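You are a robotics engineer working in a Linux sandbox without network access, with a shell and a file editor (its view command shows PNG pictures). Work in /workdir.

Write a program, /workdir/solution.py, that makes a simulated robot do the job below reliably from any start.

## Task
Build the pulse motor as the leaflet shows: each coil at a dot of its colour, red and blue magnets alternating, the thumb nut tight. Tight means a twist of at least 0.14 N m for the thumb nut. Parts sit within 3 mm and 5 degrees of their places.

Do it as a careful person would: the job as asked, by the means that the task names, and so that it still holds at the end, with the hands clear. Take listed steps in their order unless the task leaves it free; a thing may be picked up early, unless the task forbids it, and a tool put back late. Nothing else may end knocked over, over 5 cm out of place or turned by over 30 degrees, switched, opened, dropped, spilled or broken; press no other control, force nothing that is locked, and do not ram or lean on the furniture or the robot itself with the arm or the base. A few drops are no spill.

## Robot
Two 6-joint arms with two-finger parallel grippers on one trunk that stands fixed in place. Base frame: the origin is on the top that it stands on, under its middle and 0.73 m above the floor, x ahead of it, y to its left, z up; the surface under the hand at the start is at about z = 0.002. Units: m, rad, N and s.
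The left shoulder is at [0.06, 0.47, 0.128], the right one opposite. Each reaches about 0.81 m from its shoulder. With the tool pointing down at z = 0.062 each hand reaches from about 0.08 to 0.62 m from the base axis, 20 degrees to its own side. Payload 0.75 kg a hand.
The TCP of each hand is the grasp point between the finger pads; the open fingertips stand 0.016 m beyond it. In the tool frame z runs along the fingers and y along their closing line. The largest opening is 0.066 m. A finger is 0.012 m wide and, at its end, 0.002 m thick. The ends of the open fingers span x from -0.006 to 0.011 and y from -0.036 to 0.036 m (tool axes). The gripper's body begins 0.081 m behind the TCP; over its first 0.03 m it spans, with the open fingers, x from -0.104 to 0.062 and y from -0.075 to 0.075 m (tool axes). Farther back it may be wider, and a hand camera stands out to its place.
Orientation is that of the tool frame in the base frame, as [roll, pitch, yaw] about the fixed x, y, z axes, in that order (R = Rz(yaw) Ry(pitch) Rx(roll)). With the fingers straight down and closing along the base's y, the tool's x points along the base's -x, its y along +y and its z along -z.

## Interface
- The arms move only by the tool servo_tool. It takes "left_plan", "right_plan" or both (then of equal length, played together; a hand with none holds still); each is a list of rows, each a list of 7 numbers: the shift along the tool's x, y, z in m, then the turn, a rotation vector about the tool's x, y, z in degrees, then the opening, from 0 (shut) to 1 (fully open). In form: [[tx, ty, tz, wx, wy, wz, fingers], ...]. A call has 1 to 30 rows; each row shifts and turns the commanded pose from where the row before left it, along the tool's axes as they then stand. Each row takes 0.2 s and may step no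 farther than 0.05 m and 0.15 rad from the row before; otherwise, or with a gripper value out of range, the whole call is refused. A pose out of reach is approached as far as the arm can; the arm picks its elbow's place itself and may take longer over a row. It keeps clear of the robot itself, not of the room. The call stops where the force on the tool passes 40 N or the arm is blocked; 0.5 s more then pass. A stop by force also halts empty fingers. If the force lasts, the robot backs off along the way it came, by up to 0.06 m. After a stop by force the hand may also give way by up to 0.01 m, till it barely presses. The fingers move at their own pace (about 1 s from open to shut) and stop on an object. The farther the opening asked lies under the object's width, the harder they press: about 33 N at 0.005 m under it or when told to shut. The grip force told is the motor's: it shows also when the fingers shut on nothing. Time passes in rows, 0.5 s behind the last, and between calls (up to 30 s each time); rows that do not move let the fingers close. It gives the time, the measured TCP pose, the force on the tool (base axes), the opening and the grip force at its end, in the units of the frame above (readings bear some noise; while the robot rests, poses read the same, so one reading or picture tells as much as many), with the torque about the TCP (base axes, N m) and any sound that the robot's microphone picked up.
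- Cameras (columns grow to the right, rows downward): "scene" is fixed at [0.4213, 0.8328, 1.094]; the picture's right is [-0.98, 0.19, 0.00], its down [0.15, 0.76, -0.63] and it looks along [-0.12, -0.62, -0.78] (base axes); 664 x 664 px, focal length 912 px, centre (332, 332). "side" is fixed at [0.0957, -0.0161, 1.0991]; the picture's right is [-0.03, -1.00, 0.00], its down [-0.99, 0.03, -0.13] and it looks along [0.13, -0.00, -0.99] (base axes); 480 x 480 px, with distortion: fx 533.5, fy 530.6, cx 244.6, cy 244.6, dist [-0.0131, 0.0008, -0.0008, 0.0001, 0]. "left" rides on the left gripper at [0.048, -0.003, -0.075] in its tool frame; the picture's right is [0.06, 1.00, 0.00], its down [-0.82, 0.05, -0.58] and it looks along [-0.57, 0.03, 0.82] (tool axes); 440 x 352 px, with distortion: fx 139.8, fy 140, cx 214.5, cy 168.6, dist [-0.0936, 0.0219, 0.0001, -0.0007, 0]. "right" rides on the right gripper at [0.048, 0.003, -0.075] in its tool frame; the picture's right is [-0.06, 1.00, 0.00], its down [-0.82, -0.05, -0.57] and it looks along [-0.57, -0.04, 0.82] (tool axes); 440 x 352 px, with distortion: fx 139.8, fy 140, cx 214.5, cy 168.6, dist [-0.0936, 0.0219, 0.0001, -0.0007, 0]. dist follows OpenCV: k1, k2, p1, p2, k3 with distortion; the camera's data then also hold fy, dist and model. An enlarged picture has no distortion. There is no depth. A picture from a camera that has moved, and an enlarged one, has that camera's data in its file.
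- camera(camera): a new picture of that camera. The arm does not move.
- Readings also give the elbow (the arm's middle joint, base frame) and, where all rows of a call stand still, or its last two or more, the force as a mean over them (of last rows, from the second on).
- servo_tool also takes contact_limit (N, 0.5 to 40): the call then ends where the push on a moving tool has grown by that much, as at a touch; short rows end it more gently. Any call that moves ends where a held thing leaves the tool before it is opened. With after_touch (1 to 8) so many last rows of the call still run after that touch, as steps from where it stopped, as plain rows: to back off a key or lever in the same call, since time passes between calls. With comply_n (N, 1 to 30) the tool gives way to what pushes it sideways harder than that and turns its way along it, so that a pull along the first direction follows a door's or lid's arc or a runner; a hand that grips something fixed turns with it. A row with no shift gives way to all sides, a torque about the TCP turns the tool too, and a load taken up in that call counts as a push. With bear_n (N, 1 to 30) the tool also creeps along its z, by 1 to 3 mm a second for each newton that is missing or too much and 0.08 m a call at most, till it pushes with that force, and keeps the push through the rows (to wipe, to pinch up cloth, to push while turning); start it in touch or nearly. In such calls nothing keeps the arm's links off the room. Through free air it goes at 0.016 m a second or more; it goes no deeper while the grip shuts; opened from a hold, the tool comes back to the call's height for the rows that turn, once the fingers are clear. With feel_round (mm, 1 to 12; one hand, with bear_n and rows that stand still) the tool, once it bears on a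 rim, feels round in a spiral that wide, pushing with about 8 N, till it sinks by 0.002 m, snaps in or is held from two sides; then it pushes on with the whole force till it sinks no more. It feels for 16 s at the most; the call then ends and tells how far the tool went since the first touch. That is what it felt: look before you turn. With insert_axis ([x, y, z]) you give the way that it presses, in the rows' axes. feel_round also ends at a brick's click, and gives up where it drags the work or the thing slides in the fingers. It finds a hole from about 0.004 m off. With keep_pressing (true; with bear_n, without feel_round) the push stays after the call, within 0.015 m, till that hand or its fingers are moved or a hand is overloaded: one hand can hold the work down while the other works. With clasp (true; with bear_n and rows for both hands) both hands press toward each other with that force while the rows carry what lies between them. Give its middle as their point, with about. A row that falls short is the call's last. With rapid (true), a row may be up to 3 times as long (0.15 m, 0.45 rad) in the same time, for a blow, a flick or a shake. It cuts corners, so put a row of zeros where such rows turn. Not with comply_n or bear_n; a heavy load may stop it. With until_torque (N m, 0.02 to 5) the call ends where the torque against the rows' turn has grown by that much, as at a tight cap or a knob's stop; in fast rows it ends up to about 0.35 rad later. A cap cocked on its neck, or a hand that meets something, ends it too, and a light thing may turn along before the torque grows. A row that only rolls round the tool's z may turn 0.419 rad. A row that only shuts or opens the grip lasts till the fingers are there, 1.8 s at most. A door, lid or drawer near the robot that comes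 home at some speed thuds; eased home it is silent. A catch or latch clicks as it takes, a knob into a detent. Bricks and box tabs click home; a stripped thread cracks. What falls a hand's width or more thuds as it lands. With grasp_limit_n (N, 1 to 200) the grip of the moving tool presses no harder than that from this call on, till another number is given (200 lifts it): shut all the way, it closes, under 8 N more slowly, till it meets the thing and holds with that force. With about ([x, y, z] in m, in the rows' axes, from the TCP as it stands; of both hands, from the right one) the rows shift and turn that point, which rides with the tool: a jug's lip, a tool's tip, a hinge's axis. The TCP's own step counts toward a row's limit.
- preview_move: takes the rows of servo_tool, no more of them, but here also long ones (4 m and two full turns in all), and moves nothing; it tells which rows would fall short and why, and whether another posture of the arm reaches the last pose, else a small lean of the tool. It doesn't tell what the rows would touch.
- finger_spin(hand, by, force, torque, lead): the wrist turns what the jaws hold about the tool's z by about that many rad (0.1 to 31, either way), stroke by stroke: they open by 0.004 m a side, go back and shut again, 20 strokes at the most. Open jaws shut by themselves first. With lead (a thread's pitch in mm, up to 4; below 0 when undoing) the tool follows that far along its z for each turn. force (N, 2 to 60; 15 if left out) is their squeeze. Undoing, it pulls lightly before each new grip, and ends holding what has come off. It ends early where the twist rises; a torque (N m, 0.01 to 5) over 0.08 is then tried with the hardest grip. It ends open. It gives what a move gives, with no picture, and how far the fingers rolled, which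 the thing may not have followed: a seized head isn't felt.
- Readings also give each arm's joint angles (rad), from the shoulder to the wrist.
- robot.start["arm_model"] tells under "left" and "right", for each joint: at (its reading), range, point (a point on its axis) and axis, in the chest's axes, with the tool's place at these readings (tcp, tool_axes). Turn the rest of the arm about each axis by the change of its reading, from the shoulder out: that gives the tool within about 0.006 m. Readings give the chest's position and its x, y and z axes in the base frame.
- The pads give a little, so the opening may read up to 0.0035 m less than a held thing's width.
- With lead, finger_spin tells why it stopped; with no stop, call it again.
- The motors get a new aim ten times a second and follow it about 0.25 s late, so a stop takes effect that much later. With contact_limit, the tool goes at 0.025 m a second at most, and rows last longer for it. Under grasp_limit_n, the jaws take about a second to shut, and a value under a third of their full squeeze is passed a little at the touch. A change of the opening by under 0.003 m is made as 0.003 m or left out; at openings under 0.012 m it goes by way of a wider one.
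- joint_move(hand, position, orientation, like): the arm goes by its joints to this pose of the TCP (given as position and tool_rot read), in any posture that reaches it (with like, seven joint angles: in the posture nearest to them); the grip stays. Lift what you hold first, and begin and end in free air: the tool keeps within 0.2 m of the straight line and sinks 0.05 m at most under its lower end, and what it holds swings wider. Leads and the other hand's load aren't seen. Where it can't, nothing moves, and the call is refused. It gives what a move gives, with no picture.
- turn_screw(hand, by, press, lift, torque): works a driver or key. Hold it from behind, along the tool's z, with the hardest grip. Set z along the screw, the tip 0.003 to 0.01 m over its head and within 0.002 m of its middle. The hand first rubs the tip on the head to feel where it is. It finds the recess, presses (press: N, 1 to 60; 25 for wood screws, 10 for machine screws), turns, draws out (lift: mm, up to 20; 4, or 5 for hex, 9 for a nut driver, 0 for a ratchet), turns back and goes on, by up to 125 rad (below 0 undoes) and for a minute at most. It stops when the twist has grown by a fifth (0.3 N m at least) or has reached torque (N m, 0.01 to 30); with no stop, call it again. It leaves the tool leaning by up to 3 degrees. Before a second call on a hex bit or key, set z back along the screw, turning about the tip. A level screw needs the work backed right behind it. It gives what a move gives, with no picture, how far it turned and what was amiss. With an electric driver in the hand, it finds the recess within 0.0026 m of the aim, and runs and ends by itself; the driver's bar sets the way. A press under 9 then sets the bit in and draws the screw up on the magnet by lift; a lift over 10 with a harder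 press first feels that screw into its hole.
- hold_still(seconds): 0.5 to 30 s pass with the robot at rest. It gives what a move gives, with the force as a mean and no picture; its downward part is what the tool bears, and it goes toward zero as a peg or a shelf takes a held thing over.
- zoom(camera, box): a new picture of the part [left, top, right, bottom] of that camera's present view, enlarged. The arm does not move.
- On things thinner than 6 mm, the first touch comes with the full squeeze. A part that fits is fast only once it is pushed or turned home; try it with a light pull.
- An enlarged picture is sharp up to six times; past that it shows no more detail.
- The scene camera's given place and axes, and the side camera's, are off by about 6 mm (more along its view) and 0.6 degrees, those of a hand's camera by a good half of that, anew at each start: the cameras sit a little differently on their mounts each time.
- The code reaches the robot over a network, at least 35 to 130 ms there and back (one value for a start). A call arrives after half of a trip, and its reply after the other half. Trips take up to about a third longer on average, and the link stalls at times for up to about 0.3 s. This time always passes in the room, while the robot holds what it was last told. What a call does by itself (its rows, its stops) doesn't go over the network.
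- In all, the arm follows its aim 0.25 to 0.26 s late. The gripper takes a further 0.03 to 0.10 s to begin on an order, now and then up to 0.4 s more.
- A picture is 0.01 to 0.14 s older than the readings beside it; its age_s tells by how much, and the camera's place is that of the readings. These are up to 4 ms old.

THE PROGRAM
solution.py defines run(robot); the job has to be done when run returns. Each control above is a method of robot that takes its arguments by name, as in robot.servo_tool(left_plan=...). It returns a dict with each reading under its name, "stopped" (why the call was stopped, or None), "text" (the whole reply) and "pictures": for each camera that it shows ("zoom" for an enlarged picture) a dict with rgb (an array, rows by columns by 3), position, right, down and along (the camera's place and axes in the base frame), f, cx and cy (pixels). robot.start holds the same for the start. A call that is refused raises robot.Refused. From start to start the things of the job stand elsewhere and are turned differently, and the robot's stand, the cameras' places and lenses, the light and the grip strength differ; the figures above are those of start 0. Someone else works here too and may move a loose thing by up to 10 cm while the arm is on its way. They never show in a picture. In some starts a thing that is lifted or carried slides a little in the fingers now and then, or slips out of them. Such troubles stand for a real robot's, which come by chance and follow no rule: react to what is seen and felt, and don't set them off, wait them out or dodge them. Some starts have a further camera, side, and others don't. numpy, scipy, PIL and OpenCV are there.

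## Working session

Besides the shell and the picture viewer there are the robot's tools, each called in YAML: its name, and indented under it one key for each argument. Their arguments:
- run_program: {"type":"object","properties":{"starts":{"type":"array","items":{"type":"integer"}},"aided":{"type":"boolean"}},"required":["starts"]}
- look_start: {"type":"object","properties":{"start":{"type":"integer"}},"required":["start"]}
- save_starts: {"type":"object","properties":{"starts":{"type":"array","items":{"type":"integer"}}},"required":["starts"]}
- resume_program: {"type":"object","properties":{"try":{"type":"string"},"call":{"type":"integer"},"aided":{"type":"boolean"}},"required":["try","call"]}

Start 0 reads:
t: 0.0
left_position: [0.3288, 0.1282, 0.238]
left_tool_rot: [3.124, -0.016, 3.138]
left_wrist_force: [0.3, -0.4, -0.4]
left_moment: [0.01, 0.01, -0.02]
left_finger_gap: 0.066
left_grasp_force: 0.0
left_joint angles: [0.904, 0.288, 0.0, 1.154, 0.002, 1.724, 0.899]
left_elbow: [0.148, 0.358, 0.399]
right_position: [0.3117, -0.1646, 0.2389]
right_tool_rot: [-3.126, -0.014, -3.133]
right_wrist_force: [0.6, 0.1, 0.7]
right_moment: [-0.03, -0.02, -0.01]
right_finger_gap: 0.066
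right_grasp_force: 0.1
right_joint angles: [0.881, 0.14, 0.0, 1.36, 0.002, 1.665, 0.873]
right_elbow: [0.124, -0.392, 0.417]
chest position: [0.0002, -0.0001, 0.128]
chest axes: [[1.0, 0.0004, 0.0], [-0.0004, 1.0, 0.0], [0.0, 0.0, 1.0]]
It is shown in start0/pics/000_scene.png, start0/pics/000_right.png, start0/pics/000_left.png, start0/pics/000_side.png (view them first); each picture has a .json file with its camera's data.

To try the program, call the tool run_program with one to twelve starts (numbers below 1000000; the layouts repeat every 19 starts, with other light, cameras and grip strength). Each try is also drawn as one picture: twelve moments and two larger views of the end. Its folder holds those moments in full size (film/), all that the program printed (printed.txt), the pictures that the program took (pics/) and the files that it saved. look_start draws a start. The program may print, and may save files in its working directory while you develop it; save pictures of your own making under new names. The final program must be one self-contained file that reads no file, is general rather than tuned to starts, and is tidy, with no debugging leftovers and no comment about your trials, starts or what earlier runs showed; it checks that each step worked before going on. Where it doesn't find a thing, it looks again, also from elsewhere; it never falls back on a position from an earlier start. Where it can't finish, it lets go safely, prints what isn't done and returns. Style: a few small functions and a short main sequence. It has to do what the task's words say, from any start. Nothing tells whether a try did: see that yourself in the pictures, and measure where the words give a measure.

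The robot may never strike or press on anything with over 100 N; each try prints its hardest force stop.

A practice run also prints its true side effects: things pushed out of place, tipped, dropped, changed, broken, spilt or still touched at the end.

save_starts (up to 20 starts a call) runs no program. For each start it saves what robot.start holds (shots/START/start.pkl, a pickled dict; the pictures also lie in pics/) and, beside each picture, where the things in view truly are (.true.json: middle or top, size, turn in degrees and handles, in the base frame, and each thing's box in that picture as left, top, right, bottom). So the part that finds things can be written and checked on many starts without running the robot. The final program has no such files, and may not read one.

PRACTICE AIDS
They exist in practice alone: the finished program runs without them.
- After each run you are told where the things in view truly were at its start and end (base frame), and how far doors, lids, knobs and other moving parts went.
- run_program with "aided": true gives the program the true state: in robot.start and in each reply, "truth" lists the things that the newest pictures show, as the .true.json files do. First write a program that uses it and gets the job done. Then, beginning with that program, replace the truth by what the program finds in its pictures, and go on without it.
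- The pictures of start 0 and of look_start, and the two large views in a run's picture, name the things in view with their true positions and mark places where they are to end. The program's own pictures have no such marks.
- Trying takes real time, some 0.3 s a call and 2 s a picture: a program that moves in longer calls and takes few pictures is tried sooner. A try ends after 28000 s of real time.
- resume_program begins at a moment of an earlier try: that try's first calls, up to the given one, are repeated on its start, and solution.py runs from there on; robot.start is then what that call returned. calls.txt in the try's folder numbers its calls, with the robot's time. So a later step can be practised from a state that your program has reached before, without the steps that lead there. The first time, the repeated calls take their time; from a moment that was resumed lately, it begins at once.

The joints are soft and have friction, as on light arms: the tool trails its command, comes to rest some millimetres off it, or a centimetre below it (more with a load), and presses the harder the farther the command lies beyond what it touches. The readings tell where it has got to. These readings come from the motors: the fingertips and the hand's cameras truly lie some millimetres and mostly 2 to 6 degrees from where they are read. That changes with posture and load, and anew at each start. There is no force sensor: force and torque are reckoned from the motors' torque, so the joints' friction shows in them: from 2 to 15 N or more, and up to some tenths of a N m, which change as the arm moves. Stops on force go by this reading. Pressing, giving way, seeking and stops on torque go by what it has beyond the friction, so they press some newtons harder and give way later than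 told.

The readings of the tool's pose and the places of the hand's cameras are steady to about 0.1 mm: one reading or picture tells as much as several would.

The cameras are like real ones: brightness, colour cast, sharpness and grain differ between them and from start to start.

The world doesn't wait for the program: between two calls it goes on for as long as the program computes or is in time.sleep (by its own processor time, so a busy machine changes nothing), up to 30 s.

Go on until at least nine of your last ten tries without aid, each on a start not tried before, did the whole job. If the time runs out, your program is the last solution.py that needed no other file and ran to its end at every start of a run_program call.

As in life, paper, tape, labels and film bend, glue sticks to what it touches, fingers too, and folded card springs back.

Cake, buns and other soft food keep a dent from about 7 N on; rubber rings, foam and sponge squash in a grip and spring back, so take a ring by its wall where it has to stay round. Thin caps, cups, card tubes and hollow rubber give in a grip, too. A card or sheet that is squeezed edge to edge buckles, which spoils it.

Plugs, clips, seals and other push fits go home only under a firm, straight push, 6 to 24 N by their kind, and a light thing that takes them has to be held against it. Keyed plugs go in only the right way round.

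```bash
cd /workdir; ls -laR . | head -50; cat start0/pics/*.json; nproc; free -g
```

```text
.:
total 16
drwxr-xr-x  4 agent agent 4096 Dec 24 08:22 .
drwxr-xr-x 22 root  root  4096 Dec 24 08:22 ..
drwxr-xr-x  2 agent agent 4096 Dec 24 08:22 pics
drwxr-xr-x  3 agent agent 4096 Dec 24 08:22 start0

./pics:
total 8
drwxr-xr-x 2 agent agent 4096 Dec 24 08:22 .
drwxr-xr-x 4 agent agent 4096 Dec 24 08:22 ..

./start0:
total 12
drwxr-xr-x 3 agent agent 4096 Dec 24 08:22 .
drwxr-xr-x 4 agent agent 4096 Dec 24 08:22 ..
drwxr-xr-x 2 agent agent 4096 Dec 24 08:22 pics

./start0/pics:
total 1416
drwxr-xr-x 2 agent agent   4096 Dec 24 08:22 .
drwxr-xr-x 3 agent agent   4096 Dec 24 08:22 ..
-rw-r--r-- 1 agent agent    276 Jan  1  1970 000_left.json
-rw-r--r-- 1 agent agent 243148 Jan  1  1970 000_left.png
-rw-r--r-- 1 agent agent    279 Jan  1  1970 000_right.json
-rw-r--r-- 1 agent agent 249447 Jan  1  1970 000_right.png
-rw-r--r-- 1 agent agent    196 Jan  1  1970 000_scene.json
-rw-r--r-- 1 agent agent 598659 Jan  1  1970 000_scene.png
-rw-r--r-- 1 agent agent    279 Jan  1  1970 000_side.json
-rw-r--r-- 1 agent agent 326748 Jan  1  1970 000_side.png
{"position": [0.2817, 0.1231, 0.3125], "right": [-0.0551, 0.9983, 0.018], "down": [0.8253, 0.0353, 0.5637], "along": [0.5621, 0.0459, -0.8258], "f": 139.8, "cx": 214.5, "cy": 168.6, "fy": 140.0, "dist": [-0.0936, 0.0219, 0.0001, -0.0007, 0], "model": "radial", "age_s": 0.048}{"position": [0.2648, -0.1607, 0.3146], "right": [0.0518, 0.9985, -0.0179], "down": [0.8251, -0.0327, 0.564], "along": [0.5626, -0.0441, -0.8256], "f": 139.8, "cx": 214.5, "cy": 168.6, "fy": 140.0, "dist": [-0.0936, 0.0219, 0.0001, -0.0007, 0], "model": "radial", "age_s": 0.043}{"position": [0.4213, 0.8328, 1.094], "right": [-0.9808, 0.1949, 0.0], "down": [0.1513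, 0.7615, -0.6302], "along": [-0.1228, -0.6181, -0.7764], "f": 912.2, "cx": 332.0, "cy": 332.0, "age_s": 0.05}{"position": [0.0957, -0.0161, 1.0991], "right": [-0.0253, -0.9997, 0.0], "down": [-0.9911, 0.0251, -0.1309], "along": [0.1309, -0.0033, -0.9914], "f": 533.5, "cx": 244.6, "cy": 244.6, "fy": 530.6, "dist": [-0.0131, 0.0008, -0.0008, 0.0001, 0], "model": "radial", "age_s": 0.023}2
               total        used        free      shared  buff/cache   available
Mem:               3           0           3           0           0           3
Swap:              0           0           0
```

View /workdir/start0/pics/000_scene.png

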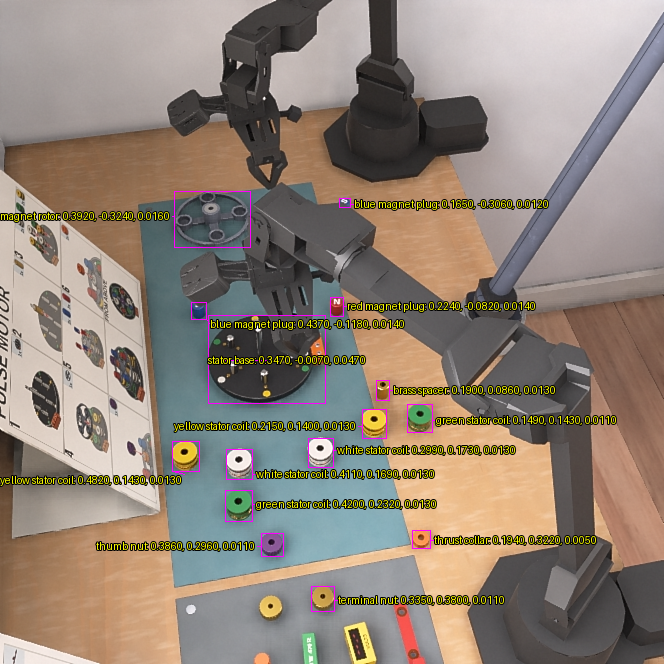

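View /workdir/start0/pics/000_right.png

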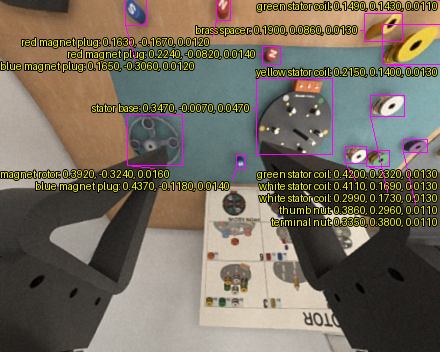

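View /workdir/start0/pics/000_left.png

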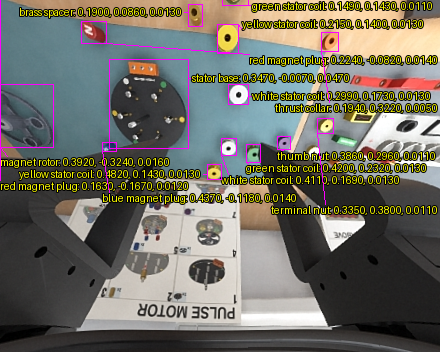

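View /workdir/start0/pics/000_side.png

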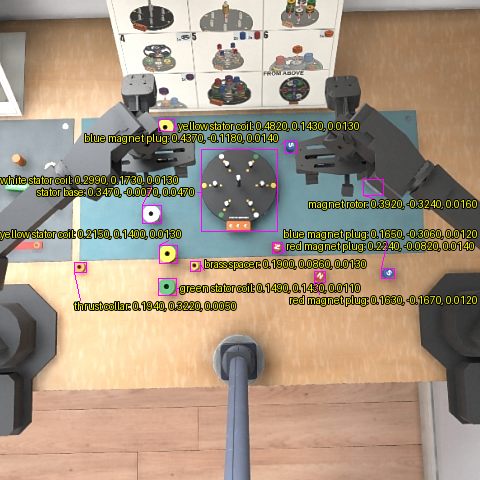

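save_starts:
  starts: [0,1,2,3,4,5,6,7,8,9,10,11,12,13,14,15,16,17,18]

```text
shots/0: start.pkl, pics/000_scene.true.json, pics/000_right.true.json, pics/000_left.true.json, pics/000_side.true.json
shots/1: start.pkl, pics/000_scene.true.json, pics/000_right.true.json, pics/000_left.true.json, pics/000_side.true.json
shots/2: start.pkl, pics/000_scene.true.json, pics/000_right.true.json, pics/000_left.true.json, pics/000_side.true.json
shots/3: start.pkl, pics/000_scene.true.json, pics/000_right.true.json, pics/000_left.true.json, pics/000_side.true.json
shots/4: start.pkl, pics/000_scene.true.json, pics/000_right.true.json, pics/000_left.true.json, pics/000_side.true.json
shots/5: start.pkl, pics/000_scene.true.json, pics/000_right.true.json, pics/000_left.true.json, pics/000_side.true.json
shots/6: start.pkl, pics/000_scene.true.json, pics/000_right.true.json, pics/000_left.true.json, pics/000_side.true.json
shots/7: start.pkl, pics/000_scene.true.json, pics/000_right.true.json, pics/000_left.true.json, pics/000_side.true.json
shots/8: start.pkl, pics/000_scene.true.json, pics/000_right.true.json, pics/000_left.true.json, pics/000_side.true.json
shots/9: start.pkl, pics/000_scene.true.json, pics/000_right.true.json, pics/000_left.true.json, pics/000_side.true.json
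shots/10: start.pkl, pics/000_scene.true.json, pics/000_right.true.json, pics/000_left.true.json, pics/000_side.true.json
shots/11: start.pkl, pics/000_scene.true.json, pics/000_right.true.json, pics/000_left.true.json, pics/000_side.true.json
shots/12: start.pkl, pics/000_scene.true.json, pics/000_right.true.json, pics/000_left.true.json, pics/000_side.true.json
shots/13: start.pkl, pics/000_scene.true.json, pics/000_right.true.json, pics/000_left.true.json, pics/000_side.true.json
shots/14: start.pkl, pics/000_scene.true.json, pics/000_right.true.json, pics/000_left.true.json, pics/000_side.true.json
shots/15: start.pkl, pics/000_scene.true.json, pics/000_right.true.json, pics/000_left.true.json, pics/000_side.true.json
shots/16: start.pkl, pics/000_scene.true.json, pics/000_right.true.json, pics/000_left.true.json, pics/000_side.true.json
shots/17: start.pkl, pics/000_scene.true.json, pics/000_right.true.json, pics/000_left.true.json, pics/000_side.true.json
shots/18: start.pkl, pics/000_scene.true.json, pics/000_right.true.json, pics/000_left.true.json, pics/000_side.true.json
```

```bash
cd /workdir; ls -R shots | head -40; cat shots/0/pics/*scene*.true.json
```

```text
shots:
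0
1
10
11
12
13
14
15
16
17
18
2
3
4
5
6
7
8
9

shots/0:
pics
start.pkl

shots/0/pics:
000_left.json
000_left.png
000_left.true.json
000_right.json
000_right.png
000_right.true.json
000_scene.json
000_scene.png
000_scene.true.json
000_side.json
000_side.png
000_side.true.json

shots/1:
{"time_s": 0.0, "things": [{"name": "stator base", "centre": [0.347, -0.007, 0.047], "size": [0.158, 0.173, 0.089], "yaw": -91.0, "tilt": 0, "foot_top_z": [0.002, 0.091], "box": [208, 315, 325, 403]}, {"name": "yellow stator coil", "centre": [0.215, 0.14, 0.013], "size": [0.034, 0.034, 0.022], "yaw": -104.0, "tilt": 0, "foot_top_z": [0.002, 0.024], "box": [362, 409, 386, 438]}, {"name": "green stator coil", "centre": [0.42, 0.232, 0.013], "size": [0.034, 0.034, 0.022], "yaw": -43.0, "tilt": 0, "foot_top_z": [0.002, 0.024], "box": [225, 490, 252, 521]}, {"name": "white stator coil", "centre": [0.411, 0.169, 0.013], "size": [0.034, 0.034, 0.022], "yaw": 103.0, "tilt": 0, "foot_top_z": [0.002, 0.024], "box": [226, 449, 252, 479]}, {"name": "yellow stator coil", "centre": [0.482, 0.143, 0.013], "size": [0.034, 0.034, 0.022], "yaw": -179.0, "tilt": 0, "foot_top_z": [0.002, 0.024], "box": [172, 441, 199, 471]}, {"name": "green stator coil", "centre": [0.149, 0.143, 0.011], "size": [0.034, 0.034, 0.022], "yaw": 130.0, "tilt": 0, "foot_top_z": [0.0, 0.022], "box": [407, 404, 432, 432]}, {"name": "white stator coil", "centre": [0.299, 0.173, 0.013], "size": [0.034, 0.034, 0.022], "yaw": 121.0, "tilt": 0, "foot_top_z": [0.002, 0.024], "box": [308, 438, 333, 467]}, {"name": "brass spacer", "centre": [0.19, 0.086, 0.013], "size": [0.018, 0.018, 0.026], "yaw": -140.0, "tilt": 0, "foot_top_z": [0.0, 0.026], "box": [376, 380, 389, 400]}, {"name": "magnet rotor", "centre": [0.392, -0.324, 0.016], "size":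 [0.128, 0.128, 0.028], "yaw": -177.0, "tilt": 0, "foot_top_z": [0.002, 0.03], "box": [174, 191, 250, 247]}, {"name": "red magnet plug", "centre": [0.163, -0.167, 0.012], "size": [0.02, 0.02, 0.024], "yaw": -126.0, "tilt": 0, "foot_top_z": [0.0, 0.024]}, {"name": "blue magnet plug", "centre": [0.437, -0.118, 0.014], "size": [0.02, 0.02, 0.024], "yaw": -173.0, "tilt": 0, "foot_top_z": [0.002, 0.026], "box": [191, 302, 206, 319]}, {"name": "red magnet plug", "centre": [0.224, -0.082, 0.014], "size": [0.02, 0.02, 0.024], "yaw": -13.0, "tilt": 0, "foot_top_z": [0.002, 0.026], "box": [330, 297, 343, 316]}, {"name": "blue magnet plug", "centre": [0.165, -0.306, 0.012], "size": [0.02, 0.02, 0.024], "yaw": -143.0, "tilt": 0, "foot_top_z": [0.0, 0.024], "box": [339, 198, 350, 207]}, {"name": "thrust collar", "centre": [0.194, 0.322, 0.005], "size": [0.022, 0.022, 0.01], "yaw": 96.0, "tilt": 0, "foot_top_z": [0.0, 0.01], "box": [412, 530, 430, 548]}, {"name": "thumb nut", "centre": [0.386, 0.296, 0.011], "size": [0.027, 0.027, 0.018], "yaw": -42.0, "tilt": 0, "foot_top_z": [0.002, 0.02], "box": [261, 533, 283, 556]}, {"name": "terminal nut", "centre": [0.335, 0.38, 0.011], "size": [0.027, 0.027, 0.018], "yaw": -90.0, "tilt": 0, "foot_top_z": [0.002, 0.02], "box": [311, 586, 334, 611]}]}
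```

```bash
cd /workdir; python3 -c "
import pickle,json,glob
d=pickle.load(open('shots/0/start.pkl','rb'))
for k,v in d.items():
    if k=='pictures':
        for c,p in v.items(): print(c,{a:(b if a!='rgb' else b.shape) for a,b in p.items()})
    else: print(k,repr(v))
for s in range(19):
    print('---',s)
    seen={}
    for f in glob.glob(f'shots/{s}/pics/*.true.json'):
        for t in json.load(open(f))['things']:
            seen[(t['name'],tuple(t['centre']))]=t
    for k in sorted(seen): 
        t=seen[k]; print('  ',t['name'],t['centre'],t['size'],t['yaw'],t['tilt'], [x for x in t if x not in ('name','centre','size','yaw','tilt','foot_top_z','box')])
" | head -150
```

```text
stopped None
text 't: 0.0\nleft_position: [0.3288, 0.1282, 0.238]\nleft_tool_rot: [3.124, -0.016, 3.138]\nleft_wrist_force: [0.3, -0.4, -0.4]\nleft_moment: [0.01, 0.01, -0.02]\nleft_finger_gap: 0.066\nleft_grasp_force: 0.0\nleft_joint angles: [0.904, 0.288, 0.0, 1.154, 0.002, 1.724, 0.899]\nleft_elbow: [0.148, 0.358, 0.399]\nright_position: [0.3117, -0.1646, 0.2389]\nright_tool_rot: [-3.126, -0.014, -3.133]\nright_wrist_force: [0.6, 0.1, 0.7]\nright_moment: [-0.03, -0.02, -0.01]\nright_finger_gap: 0.066\nright_grasp_force: 0.1\nright_joint angles: [0.881, 0.14, 0.0, 1.36, 0.002, 1.665, 0.873]\nright_elbow: [0.124, -0.392, 0.417]\nchest position: [0.0002, -0.0001, 0.128]\nchest axes: [[1.0, 0.0004, 0.0], [-0.0004, 1.0, 0.0], [0.0, 0.0, 1.0]]'
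t 0.0
left_position [0.3288, 0.1282, 0.238]
left_tool_rot [3.124, -0.016, 3.138]
left_wrist_force [0.3, -0.4, -0.4]
left_moment [0.01, 0.01, -0.02]
left_finger_gap 0.066
left_grasp_force 0.0
left_joint angles [0.904, 0.288, 0.0, 1.154, 0.002, 1.724, 0.899]
left_elbow [0.148, 0.358, 0.399]
right_position [0.3117, -0.1646, 0.2389]
right_tool_rot [-3.126, -0.014, -3.133]
right_wrist_force [0.6, 0.1, 0.7]
right_moment [-0.03, -0.02, -0.01]
right_finger_gap 0.066
right_grasp_force 0.1
right_joint angles [0.881, 0.14, 0.0, 1.36, 0.002, 1.665, 0.873]
right_elbow [0.124, -0.392, 0.417]
chest position [0.0002, -0.0001, 0.128]
chest axes [[1.0, 0.0004, 0.0], [-0.0004, 1.0, 0.0], [0.0, 0.0, 1.0]]
scene {'position': array([0.4213, 0.8328, 1.094 ]), 'right': array([-0.9808,  0.1949,  0.    ]), 'down': array([ 0.1513,  0.7615, -0.6302]), 'along': array([-0.1228, -0.6181, -0.7764]), 'f': 912.2, 'cx': 332.0, 'cy': 332.0, 'age_s': 0.05, 'rgb': (664, 664, 3)}
right {'position': array([ 0.2648, -0.1607,  0.3146]), 'right': array([ 0.0518,  0.9985, -0.0179]), 'down': array([ 0.8251, -0.0327,  0.564 ]), 'along': array([ 0.5626, -0.0441, -0.8256]), 'f': 139.8, 'cx': 214.5, 'cy': 168.6, 'fy': 140.0, 'dist': array([-0.0936,  0.0219,  0.0001, -0.0007,  0.    ]), 'model': 'radial', 'age_s': 0.043, 'rgb': (352, 440, 3)}
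left {'position': array([0.2817, 0.1231, 0.3125]), 'right': array([-0.0551,  0.9983,  0.018 ]), 'down': array([0.8253, 0.0353, 0.5637]), 'along': array([ 0.5621,  0.0459, -0.8258]), 'f': 139.8, 'cx': 214.5, 'cy': 168.6, 'fy': 140.0, 'dist': array([-0.0936,  0.0219,  0.0001, -0.0007,  0.    ]), 'model': 'radial', 'age_s': 0.048, 'rgb': (352, 440, 3)}
side {'position': array([ 0.0957, -0.0161,  1.0991]), 'right': array([-0.0253, -0.9997,  0.    ]), 'down': array([-0.9911,  0.0251, -0.1309]), 'along': array([ 0.1309, -0.0033, -0.9914]), 'f': 533.5, 'cx': 244.6, 'cy': 244.6, 'fy': 530.6, 'dist': array([-0.0131,  0.0008, -0.0008,  0.0001,  0.    ]), 'model': 'radial', 'age_s': 0.023, 'rgb': (480, 480, 3)}
arm_model {'left': {'at': [0.90373, 0.28728, 0.0, 1.15349, 0.00192, 1.72439, 0.8985], 'range': [[-3.05433, 3.05433], [-1.81514, 1.22173], [0.0, 0.0], [0.03491, 3.10669], [-3.05433, 3.05433], [-1.8326, 2.19911], [-3.05433, 3.05433]], 'point': [[0.06, 0.47, -0.048], [0.06, 0.47, 0.0], [0.06, 0.47, 0.0], [0.1479, 0.3584, 0.2709], [0.2706, 0.2026, 0.2968], [0.332, 0.1247, 0.3098], [0.3303, 0.1265, 0.2051]], 'axis': [[0.0, 0.0, -1.0], [0.7856, 0.6187, 0.0], [0.0, 0.0, 0.0], [0.7856, 0.6187, 0.0], [-0.6135, 0.779, -0.1298], [0.7858, 0.6185, -0.0019], [0.016, -0.0172, 0.9997]], 'slides': [False, False, False, False, False, False, False], 'tcp': [0.3288, 0.1281, 0.1101], 'tool_axes': [[-0.9999, 0.0046, 0.0153], [0.0048, 0.9998, 0.0171], [-0.0152, 0.0172, -0.9997]]}, 'right': {'at': [0.88087, 0.13945, 0.0, 1.35874, 0.0014, 1.66592, 0.87249], 'range': [[-3.05433, 3.05433], [-1.81514, 1.22173], [0.0, 0.0], [0.03491, 3.10669], [-3.05433, 3.05433], [-1.8326, 2.19911], [-3.05433, 3.05433]], 'point': [[0.06, -0.47, -0.048], [0.06, -0.47, 0.0], [0.06, -0.47, 0.0], [0.1241, -0.3923, 0.2888],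 [0.251, -0.2385, 0.3033], [0.3145, -0.1616, 0.3106], [0.3129, -0.1633, 0.2059]], 'axis': [[0.0, 0.0, 1.0], [-0.7713, 0.6365, 0.0], [0.0, 0.0, 0.0], [-0.7713, 0.6365, 0.0], [0.6348, 0.7693, 0.0724], [-0.7714, 0.6364, 0.0013], [-0.0154, -0.0166, -0.9997]], 'slides': [False, False, False, False, False, False, False], 'tcp': [0.3115, -0.1649, 0.1109], 'tool_axes': [[-0.9999, -0.0076, 0.0147], [-0.0078, 0.9998, -0.0165], [-0.0146, -0.0166, -0.9998]]}}
--- 0
   blue magnet plug [0.165, -0.306, 0.012] [0.02, 0.02, 0.024] -143.0 0 []
   blue magnet plug [0.437, -0.118, 0.014] [0.02, 0.02, 0.024] -173.0 0 []
   brass spacer [0.19, 0.086, 0.013] [0.018, 0.018, 0.026] -140.0 0 []
   green stator coil [0.149, 0.143, 0.011] [0.034, 0.034, 0.022] 130.0 0 []
   green stator coil [0.42, 0.232, 0.013] [0.034, 0.034, 0.022] -43.0 0 []
   magnet rotor [0.392, -0.324, 0.016] [0.128, 0.128, 0.028] -177.0 0 []
   red magnet plug [0.163, -0.167, 0.012] [0.02, 0.02, 0.024] -126.0 0 []
   red magnet plug [0.224, -0.082, 0.014] [0.02, 0.02, 0.024] -13.0 0 []
   stator base [0.347, -0.007, 0.047] [0.158, 0.173, 0.089] -91.0 0 []
   terminal nut [0.335, 0.38, 0.011] [0.027, 0.027, 0.018] -90.0 0 []
   thrust collar [0.194, 0.322, 0.005] [0.022, 0.022, 0.01] 96.0 0 []
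   thumb nut [0.386, 0.296, 0.011] [0.027, 0.027, 0.018] -42.0 0 []
   white stator coil [0.299, 0.173, 0.013] [0.034, 0.034, 0.022] 121.0 0 []
   white stator coil [0.411, 0.169, 0.013] [0.034, 0.034, 0.022] 103.0 0 []
   yellow stator coil [0.215, 0.14, 0.013] [0.034, 0.034, 0.022] -104.0 0 []
   yellow stator coil [0.482, 0.143, 0.013] [0.034, 0.034, 0.022] -179.0 0 []
--- 1
   blue magnet plug [0.029, -0.141, 0.012] [0.02, 0.02, 0.024] -56.0 0 []
   blue magnet plug [0.152, -0.088, 0.013] [0.02, 0.02, 0.024] 26.0 10 []
   brass spacer [0.132, 0.222, 0.013] [0.018, 0.018, 0.026] -69.0 0 []
   green stator coil [0.245, 0.206, 0.013] [0.034, 0.034, 0.022] 95.0 0 []
   green stator coil [0.309, 0.25, 0.013] [0.034, 0.034, 0.022] -124.0 0 []
   leaflet [0.569, 0.01, 0.133] [0.42, 0.193, 0.265] -90.0 0 []
   magnet rotor [0.251, -0.296, 0.016] [0.128, 0.128, 0.028] 22.0 0 []
   red magnet plug [0.116, -0.007, 0.012] [0.02, 0.02, 0.024] 79.0 0 []
   red magnet plug [0.242, -0.126, 0.014] [0.02, 0.02, 0.024] -134.0 0 []
   stator base [0.372, -0.061, 0.047] [0.158, 0.173, 0.089] 178.0 0 []
   thrust collar [0.17, 0.292, 0.007] [0.022, 0.022, 0.01] 74.0 0 []
   thumb nut [0.408, 0.316, 0.011] [0.027, 0.027, 0.018] 148.0 0 []
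   white stator coil [0.293, 0.114, 0.013] [0.034, 0.034, 0.022] -103.0 0 []
   white stator coil [0.411, 0.099, 0.013] [0.034, 0.034, 0.022] -142.0 0 []
   yellow stator coil [0.214, 0.046, 0.013] [0.034, 0.034, 0.022] 81.0 0 []
   yellow stator coil [0.386, 0.224, 0.013] [0.034, 0.034, 0.022] 117.0 0 []
--- 2
   blue magnet plug [0.15, -0.282, 0.012] [0.02, 0.02, 0.024] 170.0 0 []
   blue magnet plug [0.157, -0.106, 0.012] [0.02, 0.02, 0.024] 90.0 0 []
   brass spacer [0.27, 0.07, 0.015] [0.018, 0.018, 0.026] 75.0 0 []
   green stator coil [0.205, 0.127, 0.013] [0.034, 0.034, 0.022] -24.0 7 []
   green stator coil [0.35, 0.162, 0.013] [0.034, 0.034, 0.022] -172.0 0 []
   magnet rotor [0.342, -0.287, 0.016] [0.128, 0.128, 0.028] -79.0 0 []
   red magnet plug [0.187, 0.025, 0.012] [0.02, 0.02, 0.024] -135.0 0 []
   red magnet plug [0.465, -0.048, 0.014] [0.02, 0.02, 0.024] -165.0 0 []
   stator base [0.336, -0.076, 0.047] [0.158, 0.173, 0.089] -84.0 0 []
   terminal nut [0.335, 0.33, 0.011] [0.027, 0.027, 0.018] -90.0 0 []
   thrust collar [0.226, 0.195, 0.007] [0.022, 0.022, 0.01] -61.0 0 []
   thumb nut [0.383, 0.221, 0.011] [0.027, 0.027, 0.018] 33.0 0 []
   white stator coil [0.361, 0.082, 0.013] [0.034, 0.034, 0.022] -50.0 0 []
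   white stator coil [0.476, 0.093, 0.013] [0.034, 0.034, 0.022] -53.0 0 []
   yellow stator coil [0.137, -0.038, 0.011] [0.034, 0.034, 0.022] -48.0 0 []
   yellow stator coil [0.489, 0.173, 0.013] [0.034, 0.034, 0.022] -180.0 0 []
--- 3
   blue magnet plug [0.285, -0.102, 0.014] [0.02, 0.02, 0.024] 25.0 0 []
   blue magnet plug [0.29, -0.232, 0.014] [0.02, 0.02, 0.024] 34.0 0 []
   brass spacer [0.53, 0.275, 0.013] [0.018, 0.018, 0.026] 167.0 0 []
   green stator coil [0.083, 0.234, 0.011] [0.034, 0.034, 0.022] 102.0 0 []
   green stator coil [0.255, 0.217, 0.013] [0.034, 0.034, 0.022] -24.0 0 []
   magnet rotor [0.415, -0.234, 0.016] [0.128, 0.128, 0.028] 24.0 0 []
   red magnet plug [0.186, -0.256, 0.012] [0.02, 0.02, 0.024] 20.0 0 []
   red magnet plug [0.473, -0.056, 0.014] [0.02, 0.02, 0.024] 3.0 0 []
   stator base [0.326, 0.006, 0.047] [0.158, 0.173, 0.089] -90.0 0 []
   terminal nut [0.335, 0.38, 0.011] [0.027, 0.027, 0.018] -90.0 0 []
   thrust collar [0.349, 0.15, 0.007] [0.022, 0.022, 0.01] -135.0 0 []
   thumb nut [0.432, 0.308, 0.011] [0.027, 0.027, 0.018] 172.0 0 []
   white stator coil [0.195, 0.11, 0.012] [0.034, 0.034, 0.022] 125.0 4 []
   white stator coil [0.438, 0.154, 0.013] [0.034, 0.034, 0.022] -6.0 0 []
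   yellow stator coil [0.116, 0.044, 0.011] [0.034, 0.034, 0.022] 58.0 0 []
   yellow stator coil [0.387, 0.235, 0.013] [0.034, 0.034, 0.022] -11.0 0 []
--- 4
   blue magnet plug [0.175, -0.153, 0.014] [0.02, 0.02, 0.024] 161.0 0 []
   blue magnet plug [0.423, -0.247, 0.014] [0.02, 0.02, 0.024] -160.0 0 []
   brass spacer [0.252, 0.282, 0.014] [0.018, 0.018, 0.026] 70.0 8 []
   green stator coil [0.137, 0.163, 0.011] [0.034, 0.034, 0.022] -90.0 0 []
   green stator coil [0.275, 0.212, 0.013] [0.034, 0.034, 0.022] -48.0 0 []
   magnet rotor [0.307, -0.279, 0.016] [0.128, 0.128, 0.028] -111.0 0 []
   red magnet plug [0.063, -0.139, 0.012] [0.02, 0.02, 0.024] -11.0 0 []
   red magnet plug [0.163, 0.017, 0.014] [0.02, 0.02, 0.024] -110.0 0 []
   stator base [0.341, -0.055, 0.047] [0.158, 0.173, 0.089] -99.0 0 []
   terminal nut [0.35, 0.33, 0.011] [0.027, 0.027, 0.018] -90.0 0 []
   thrust collar [0.085, 0.265, 0.005] [0.022, 0.022, 0.01] -154.0 0 []
   thumb nut [0.419, 0.264, 0.011] [0.027, 0.027, 0.018] 91.0 0 []
   white stator coil [0.374, 0.108, 0.013] [0.034, 0.034, 0.022] 159.0 0 []
   white stator coil [0.43, 0.095, 0.013] [0.034, 0.034, 0.022] 1.0 0 []
   yellow stator coil [0.148, 0.088, 0.012] [0.034, 0.034, 0.022] -73.0 5 []
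   yellow stator coil [0.417, 0.18, 0.013] [0.034, 0.034, 0.022] 33.0 0 []
--- 5
   blue magnet plug [0.223, -0.069, 0.014] [0.02, 0.02, 0.024] 18.0 0 []
   blue magnet plug [0.328, -0.371, 0.014] [0.02, 0.02, 0.024] 133.0 0 []
   brass spacer [0.12, 0.264, 0.013] [0.018, 0.018, 0.026] 154.0 0 []
   green stator coil [0.189, 0.122, 0.011] [0.034, 0.034, 0.022] -98.0 0 []
   green stator coil [0.339, 0.198, 0.013] [0.034, 0.034, 0.022] -44.0 0 []
   magnet rotor [0.365, -0.237, 0.016] [0.128, 0.128, 0.028] -78.0 0 []
   red magnet plug [0.217, 0.027, 0.014] [0.02, 0.02, 0.024] -101.0 0 []
   red magnet plug [0.253, -0.248, 0.014] [0.02, 0.02, 0.024] -159.0 0 []
   stator base [0.347, 0.01, 0.047] [0.158, 0.173, 0.089] -90.0 0 []
   terminal nut [0.335, 0.38, 0.011] [0.027, 0.027, 0.018] -90.0 0 []
   thrust collar [0.359, 0.138, 0.007] [0.022, 0.022, 0.01] -120.0 0 []
   thumb nut [0.465, 0.259, 0.011] [0.027, 0.027, 0.018] 61.0 0 []
   white stator coil [0.276, 0.141, 0.013] [0.034, 0.034, 0.022] -123.0 0 []
   white stator coil [0.415, 0.148, 0.013] [0.034, 0.034, 0.022] 8.0 0 []
   yellow stator coil [0.201, 0.196, 0.013] [0.034, 0.034, 0.022] 76.0 5 []
   yellow stator coil [0.401, 0.26, 0.013] [0.034, 0.034, 0.022] 84.0 0 []
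--- 6
   blue magnet plug [0.252, -0.298, 0.014] [0.02, 0.02, 0.024] 132.0 0 []
   blue magnet plug [0.429, -0.1, 0.014] [0.02, 0.02, 0.024] -96.0 0 []
   brass spacer [0.503, 0.296, 0.013] [0.018, 0.018, 0.026] -130.0 0 []
   green stator coil [0.223, 0.097, 0.013] [0.034, 0.034, 0.022] -5.0 0 []
   green stator coil [0.299, 0.192, 0.013] [0.034, 0.034, 0.022] -117.0 0 []
   magnet rotor [0.094, -0.167, 0.015] [0.128, 0.128, 0.028] -92.0 1 []
   red magnet plug [0.142, 0.088, 0.012] [0.02, 0.02, 0.024] 126.0 0 []
   red magnet plug [0.436, 0.005, 0.014] [0.02, 0.02, 0.024] 67.0 0 []
   stator base [0.281, -0.053, 0.047] [0.158, 0.173, 0.089] -92.0 0 []
   terminal nut [0.285, 0.33, 0.011] [0.027, 0.027, 0.018] -90.0 0 []
   thrust collar [0.4, 0.219, 0.007] [0.022, 0.022, 0.01] -150.0 0 []
   thumb nut [0.453, 0.283, 0.011] [0.027, 0.027, 0.018] -10.0 0 []
   white stator coil [0.296, 0.102, 0.013] [0.034, 0.034, 0.022] -146.0 0 []
   white stator coil [0.41, 0.073, 0.013] [0.034, 0.034, 0.022] -10.0 0 []
   yellow stator coil [0.11, -0.032, 0.011] [0.034, 0.034, 0.022] 53.0 0 []
   yellow stator coil [0.435, 0.157, 0.013] [0.034, 0.034, 0.022] -85.0 0 []
--- 7
   blue magnet plug [0.284, -0.146, 0.014] [0.02, 0.02, 0.024] 88.0 0 []
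   blue magnet plug [0.481, -0.189, 0.014] [0.02, 0.02, 0.024] -82.0 0 []
   brass spacer [0.259, 0.287, 0.015] [0.018, 0.018, 0.026] -80.0 0 []
   green stator coil [0.199, 0.192, 0.012] [0.034, 0.034, 0.022] -122.0 5 []Traceback (most recent call last):
  File "<string>", line 15, in <module>
    t=seen[k]; print('  ',t['name'],t['centre'],t['size'],t['yaw'],t['tilt'], [x for x in t if x not in ('name','centre','size','yaw','tilt','foot_top_z','box')])
               ~~~~~^^^^^^^^^^^^^^^^^^^^^^^^^^^^^^^^^^^^^^^^^^^^^^^^^^^^^^^^^^^^^^^^^^^^^^^^^^^^^^^^^^^^^^^^^^^^^^^^^^^^^^^^^^^^^^^^^^^^^^^^^^^^^^^^^^^^^^^^^^^^^^
BrokenPipeError: [Errno 32] Broken pipe
```

```bash
cd /workdir; mkdir -p v; python3 -c "
from PIL import Image
import numpy as np
for cam,w in (('scene',500),('side',480)):
  for part in range(2):
    im=Image.new('RGB',(w*4,w*3))
    for i,s in enumerate(range(part*10,min(19,part*10+10))):
        a=Image.open(f'shots/{s}/pics/000_{cam}.png'); print(cam,s,a.size)
        im.paste(a.resize((w,w)),((i%4)*w,(i//4)*w))
    im.save(f'v/m_{cam}{part}.png')
"; python3 -c "import cv2,scipy,numpy;print(cv2.__version__,scipy.__version__,numpy.__version__)"; pip list 2>/dev/null
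```

```text
scene 0 (664, 664)
scene 1 (664, 664)
scene 2 (664, 664)
scene 3 (664, 664)
scene 4 (664, 664)
scene 5 (664, 664)
scene 6 (664, 664)
scene 7 (664, 664)
scene 8 (664, 664)
scene 9 (664, 664)
scene 10 (664, 664)
scene 11 (664, 664)
scene 12 (664, 664)
scene 13 (664, 664)
scene 14 (664, 664)
scene 15 (664, 664)
scene 16 (664, 664)
scene 17 (664, 664)
scene 18 (664, 664)
side 0 (480, 480)
side 1 (480, 480)
side 2 (480, 480)
side 3 (480, 480)
side 4 (480, 480)
side 5 (480, 480)
side 6 (480, 480)
side 7 (480, 480)
side 8 (480, 480)
side 9 (480, 480)
side 10 (480, 480)
side 11 (480, 480)
side 12 (480, 480)
side 13 (480, 480)
side 14 (480, 480)
side 15 (480, 480)
side 16 (480, 480)
side 17 (480, 480)
side 18 (480, 480)
4.12.0 1.16.1 2.3.5
```

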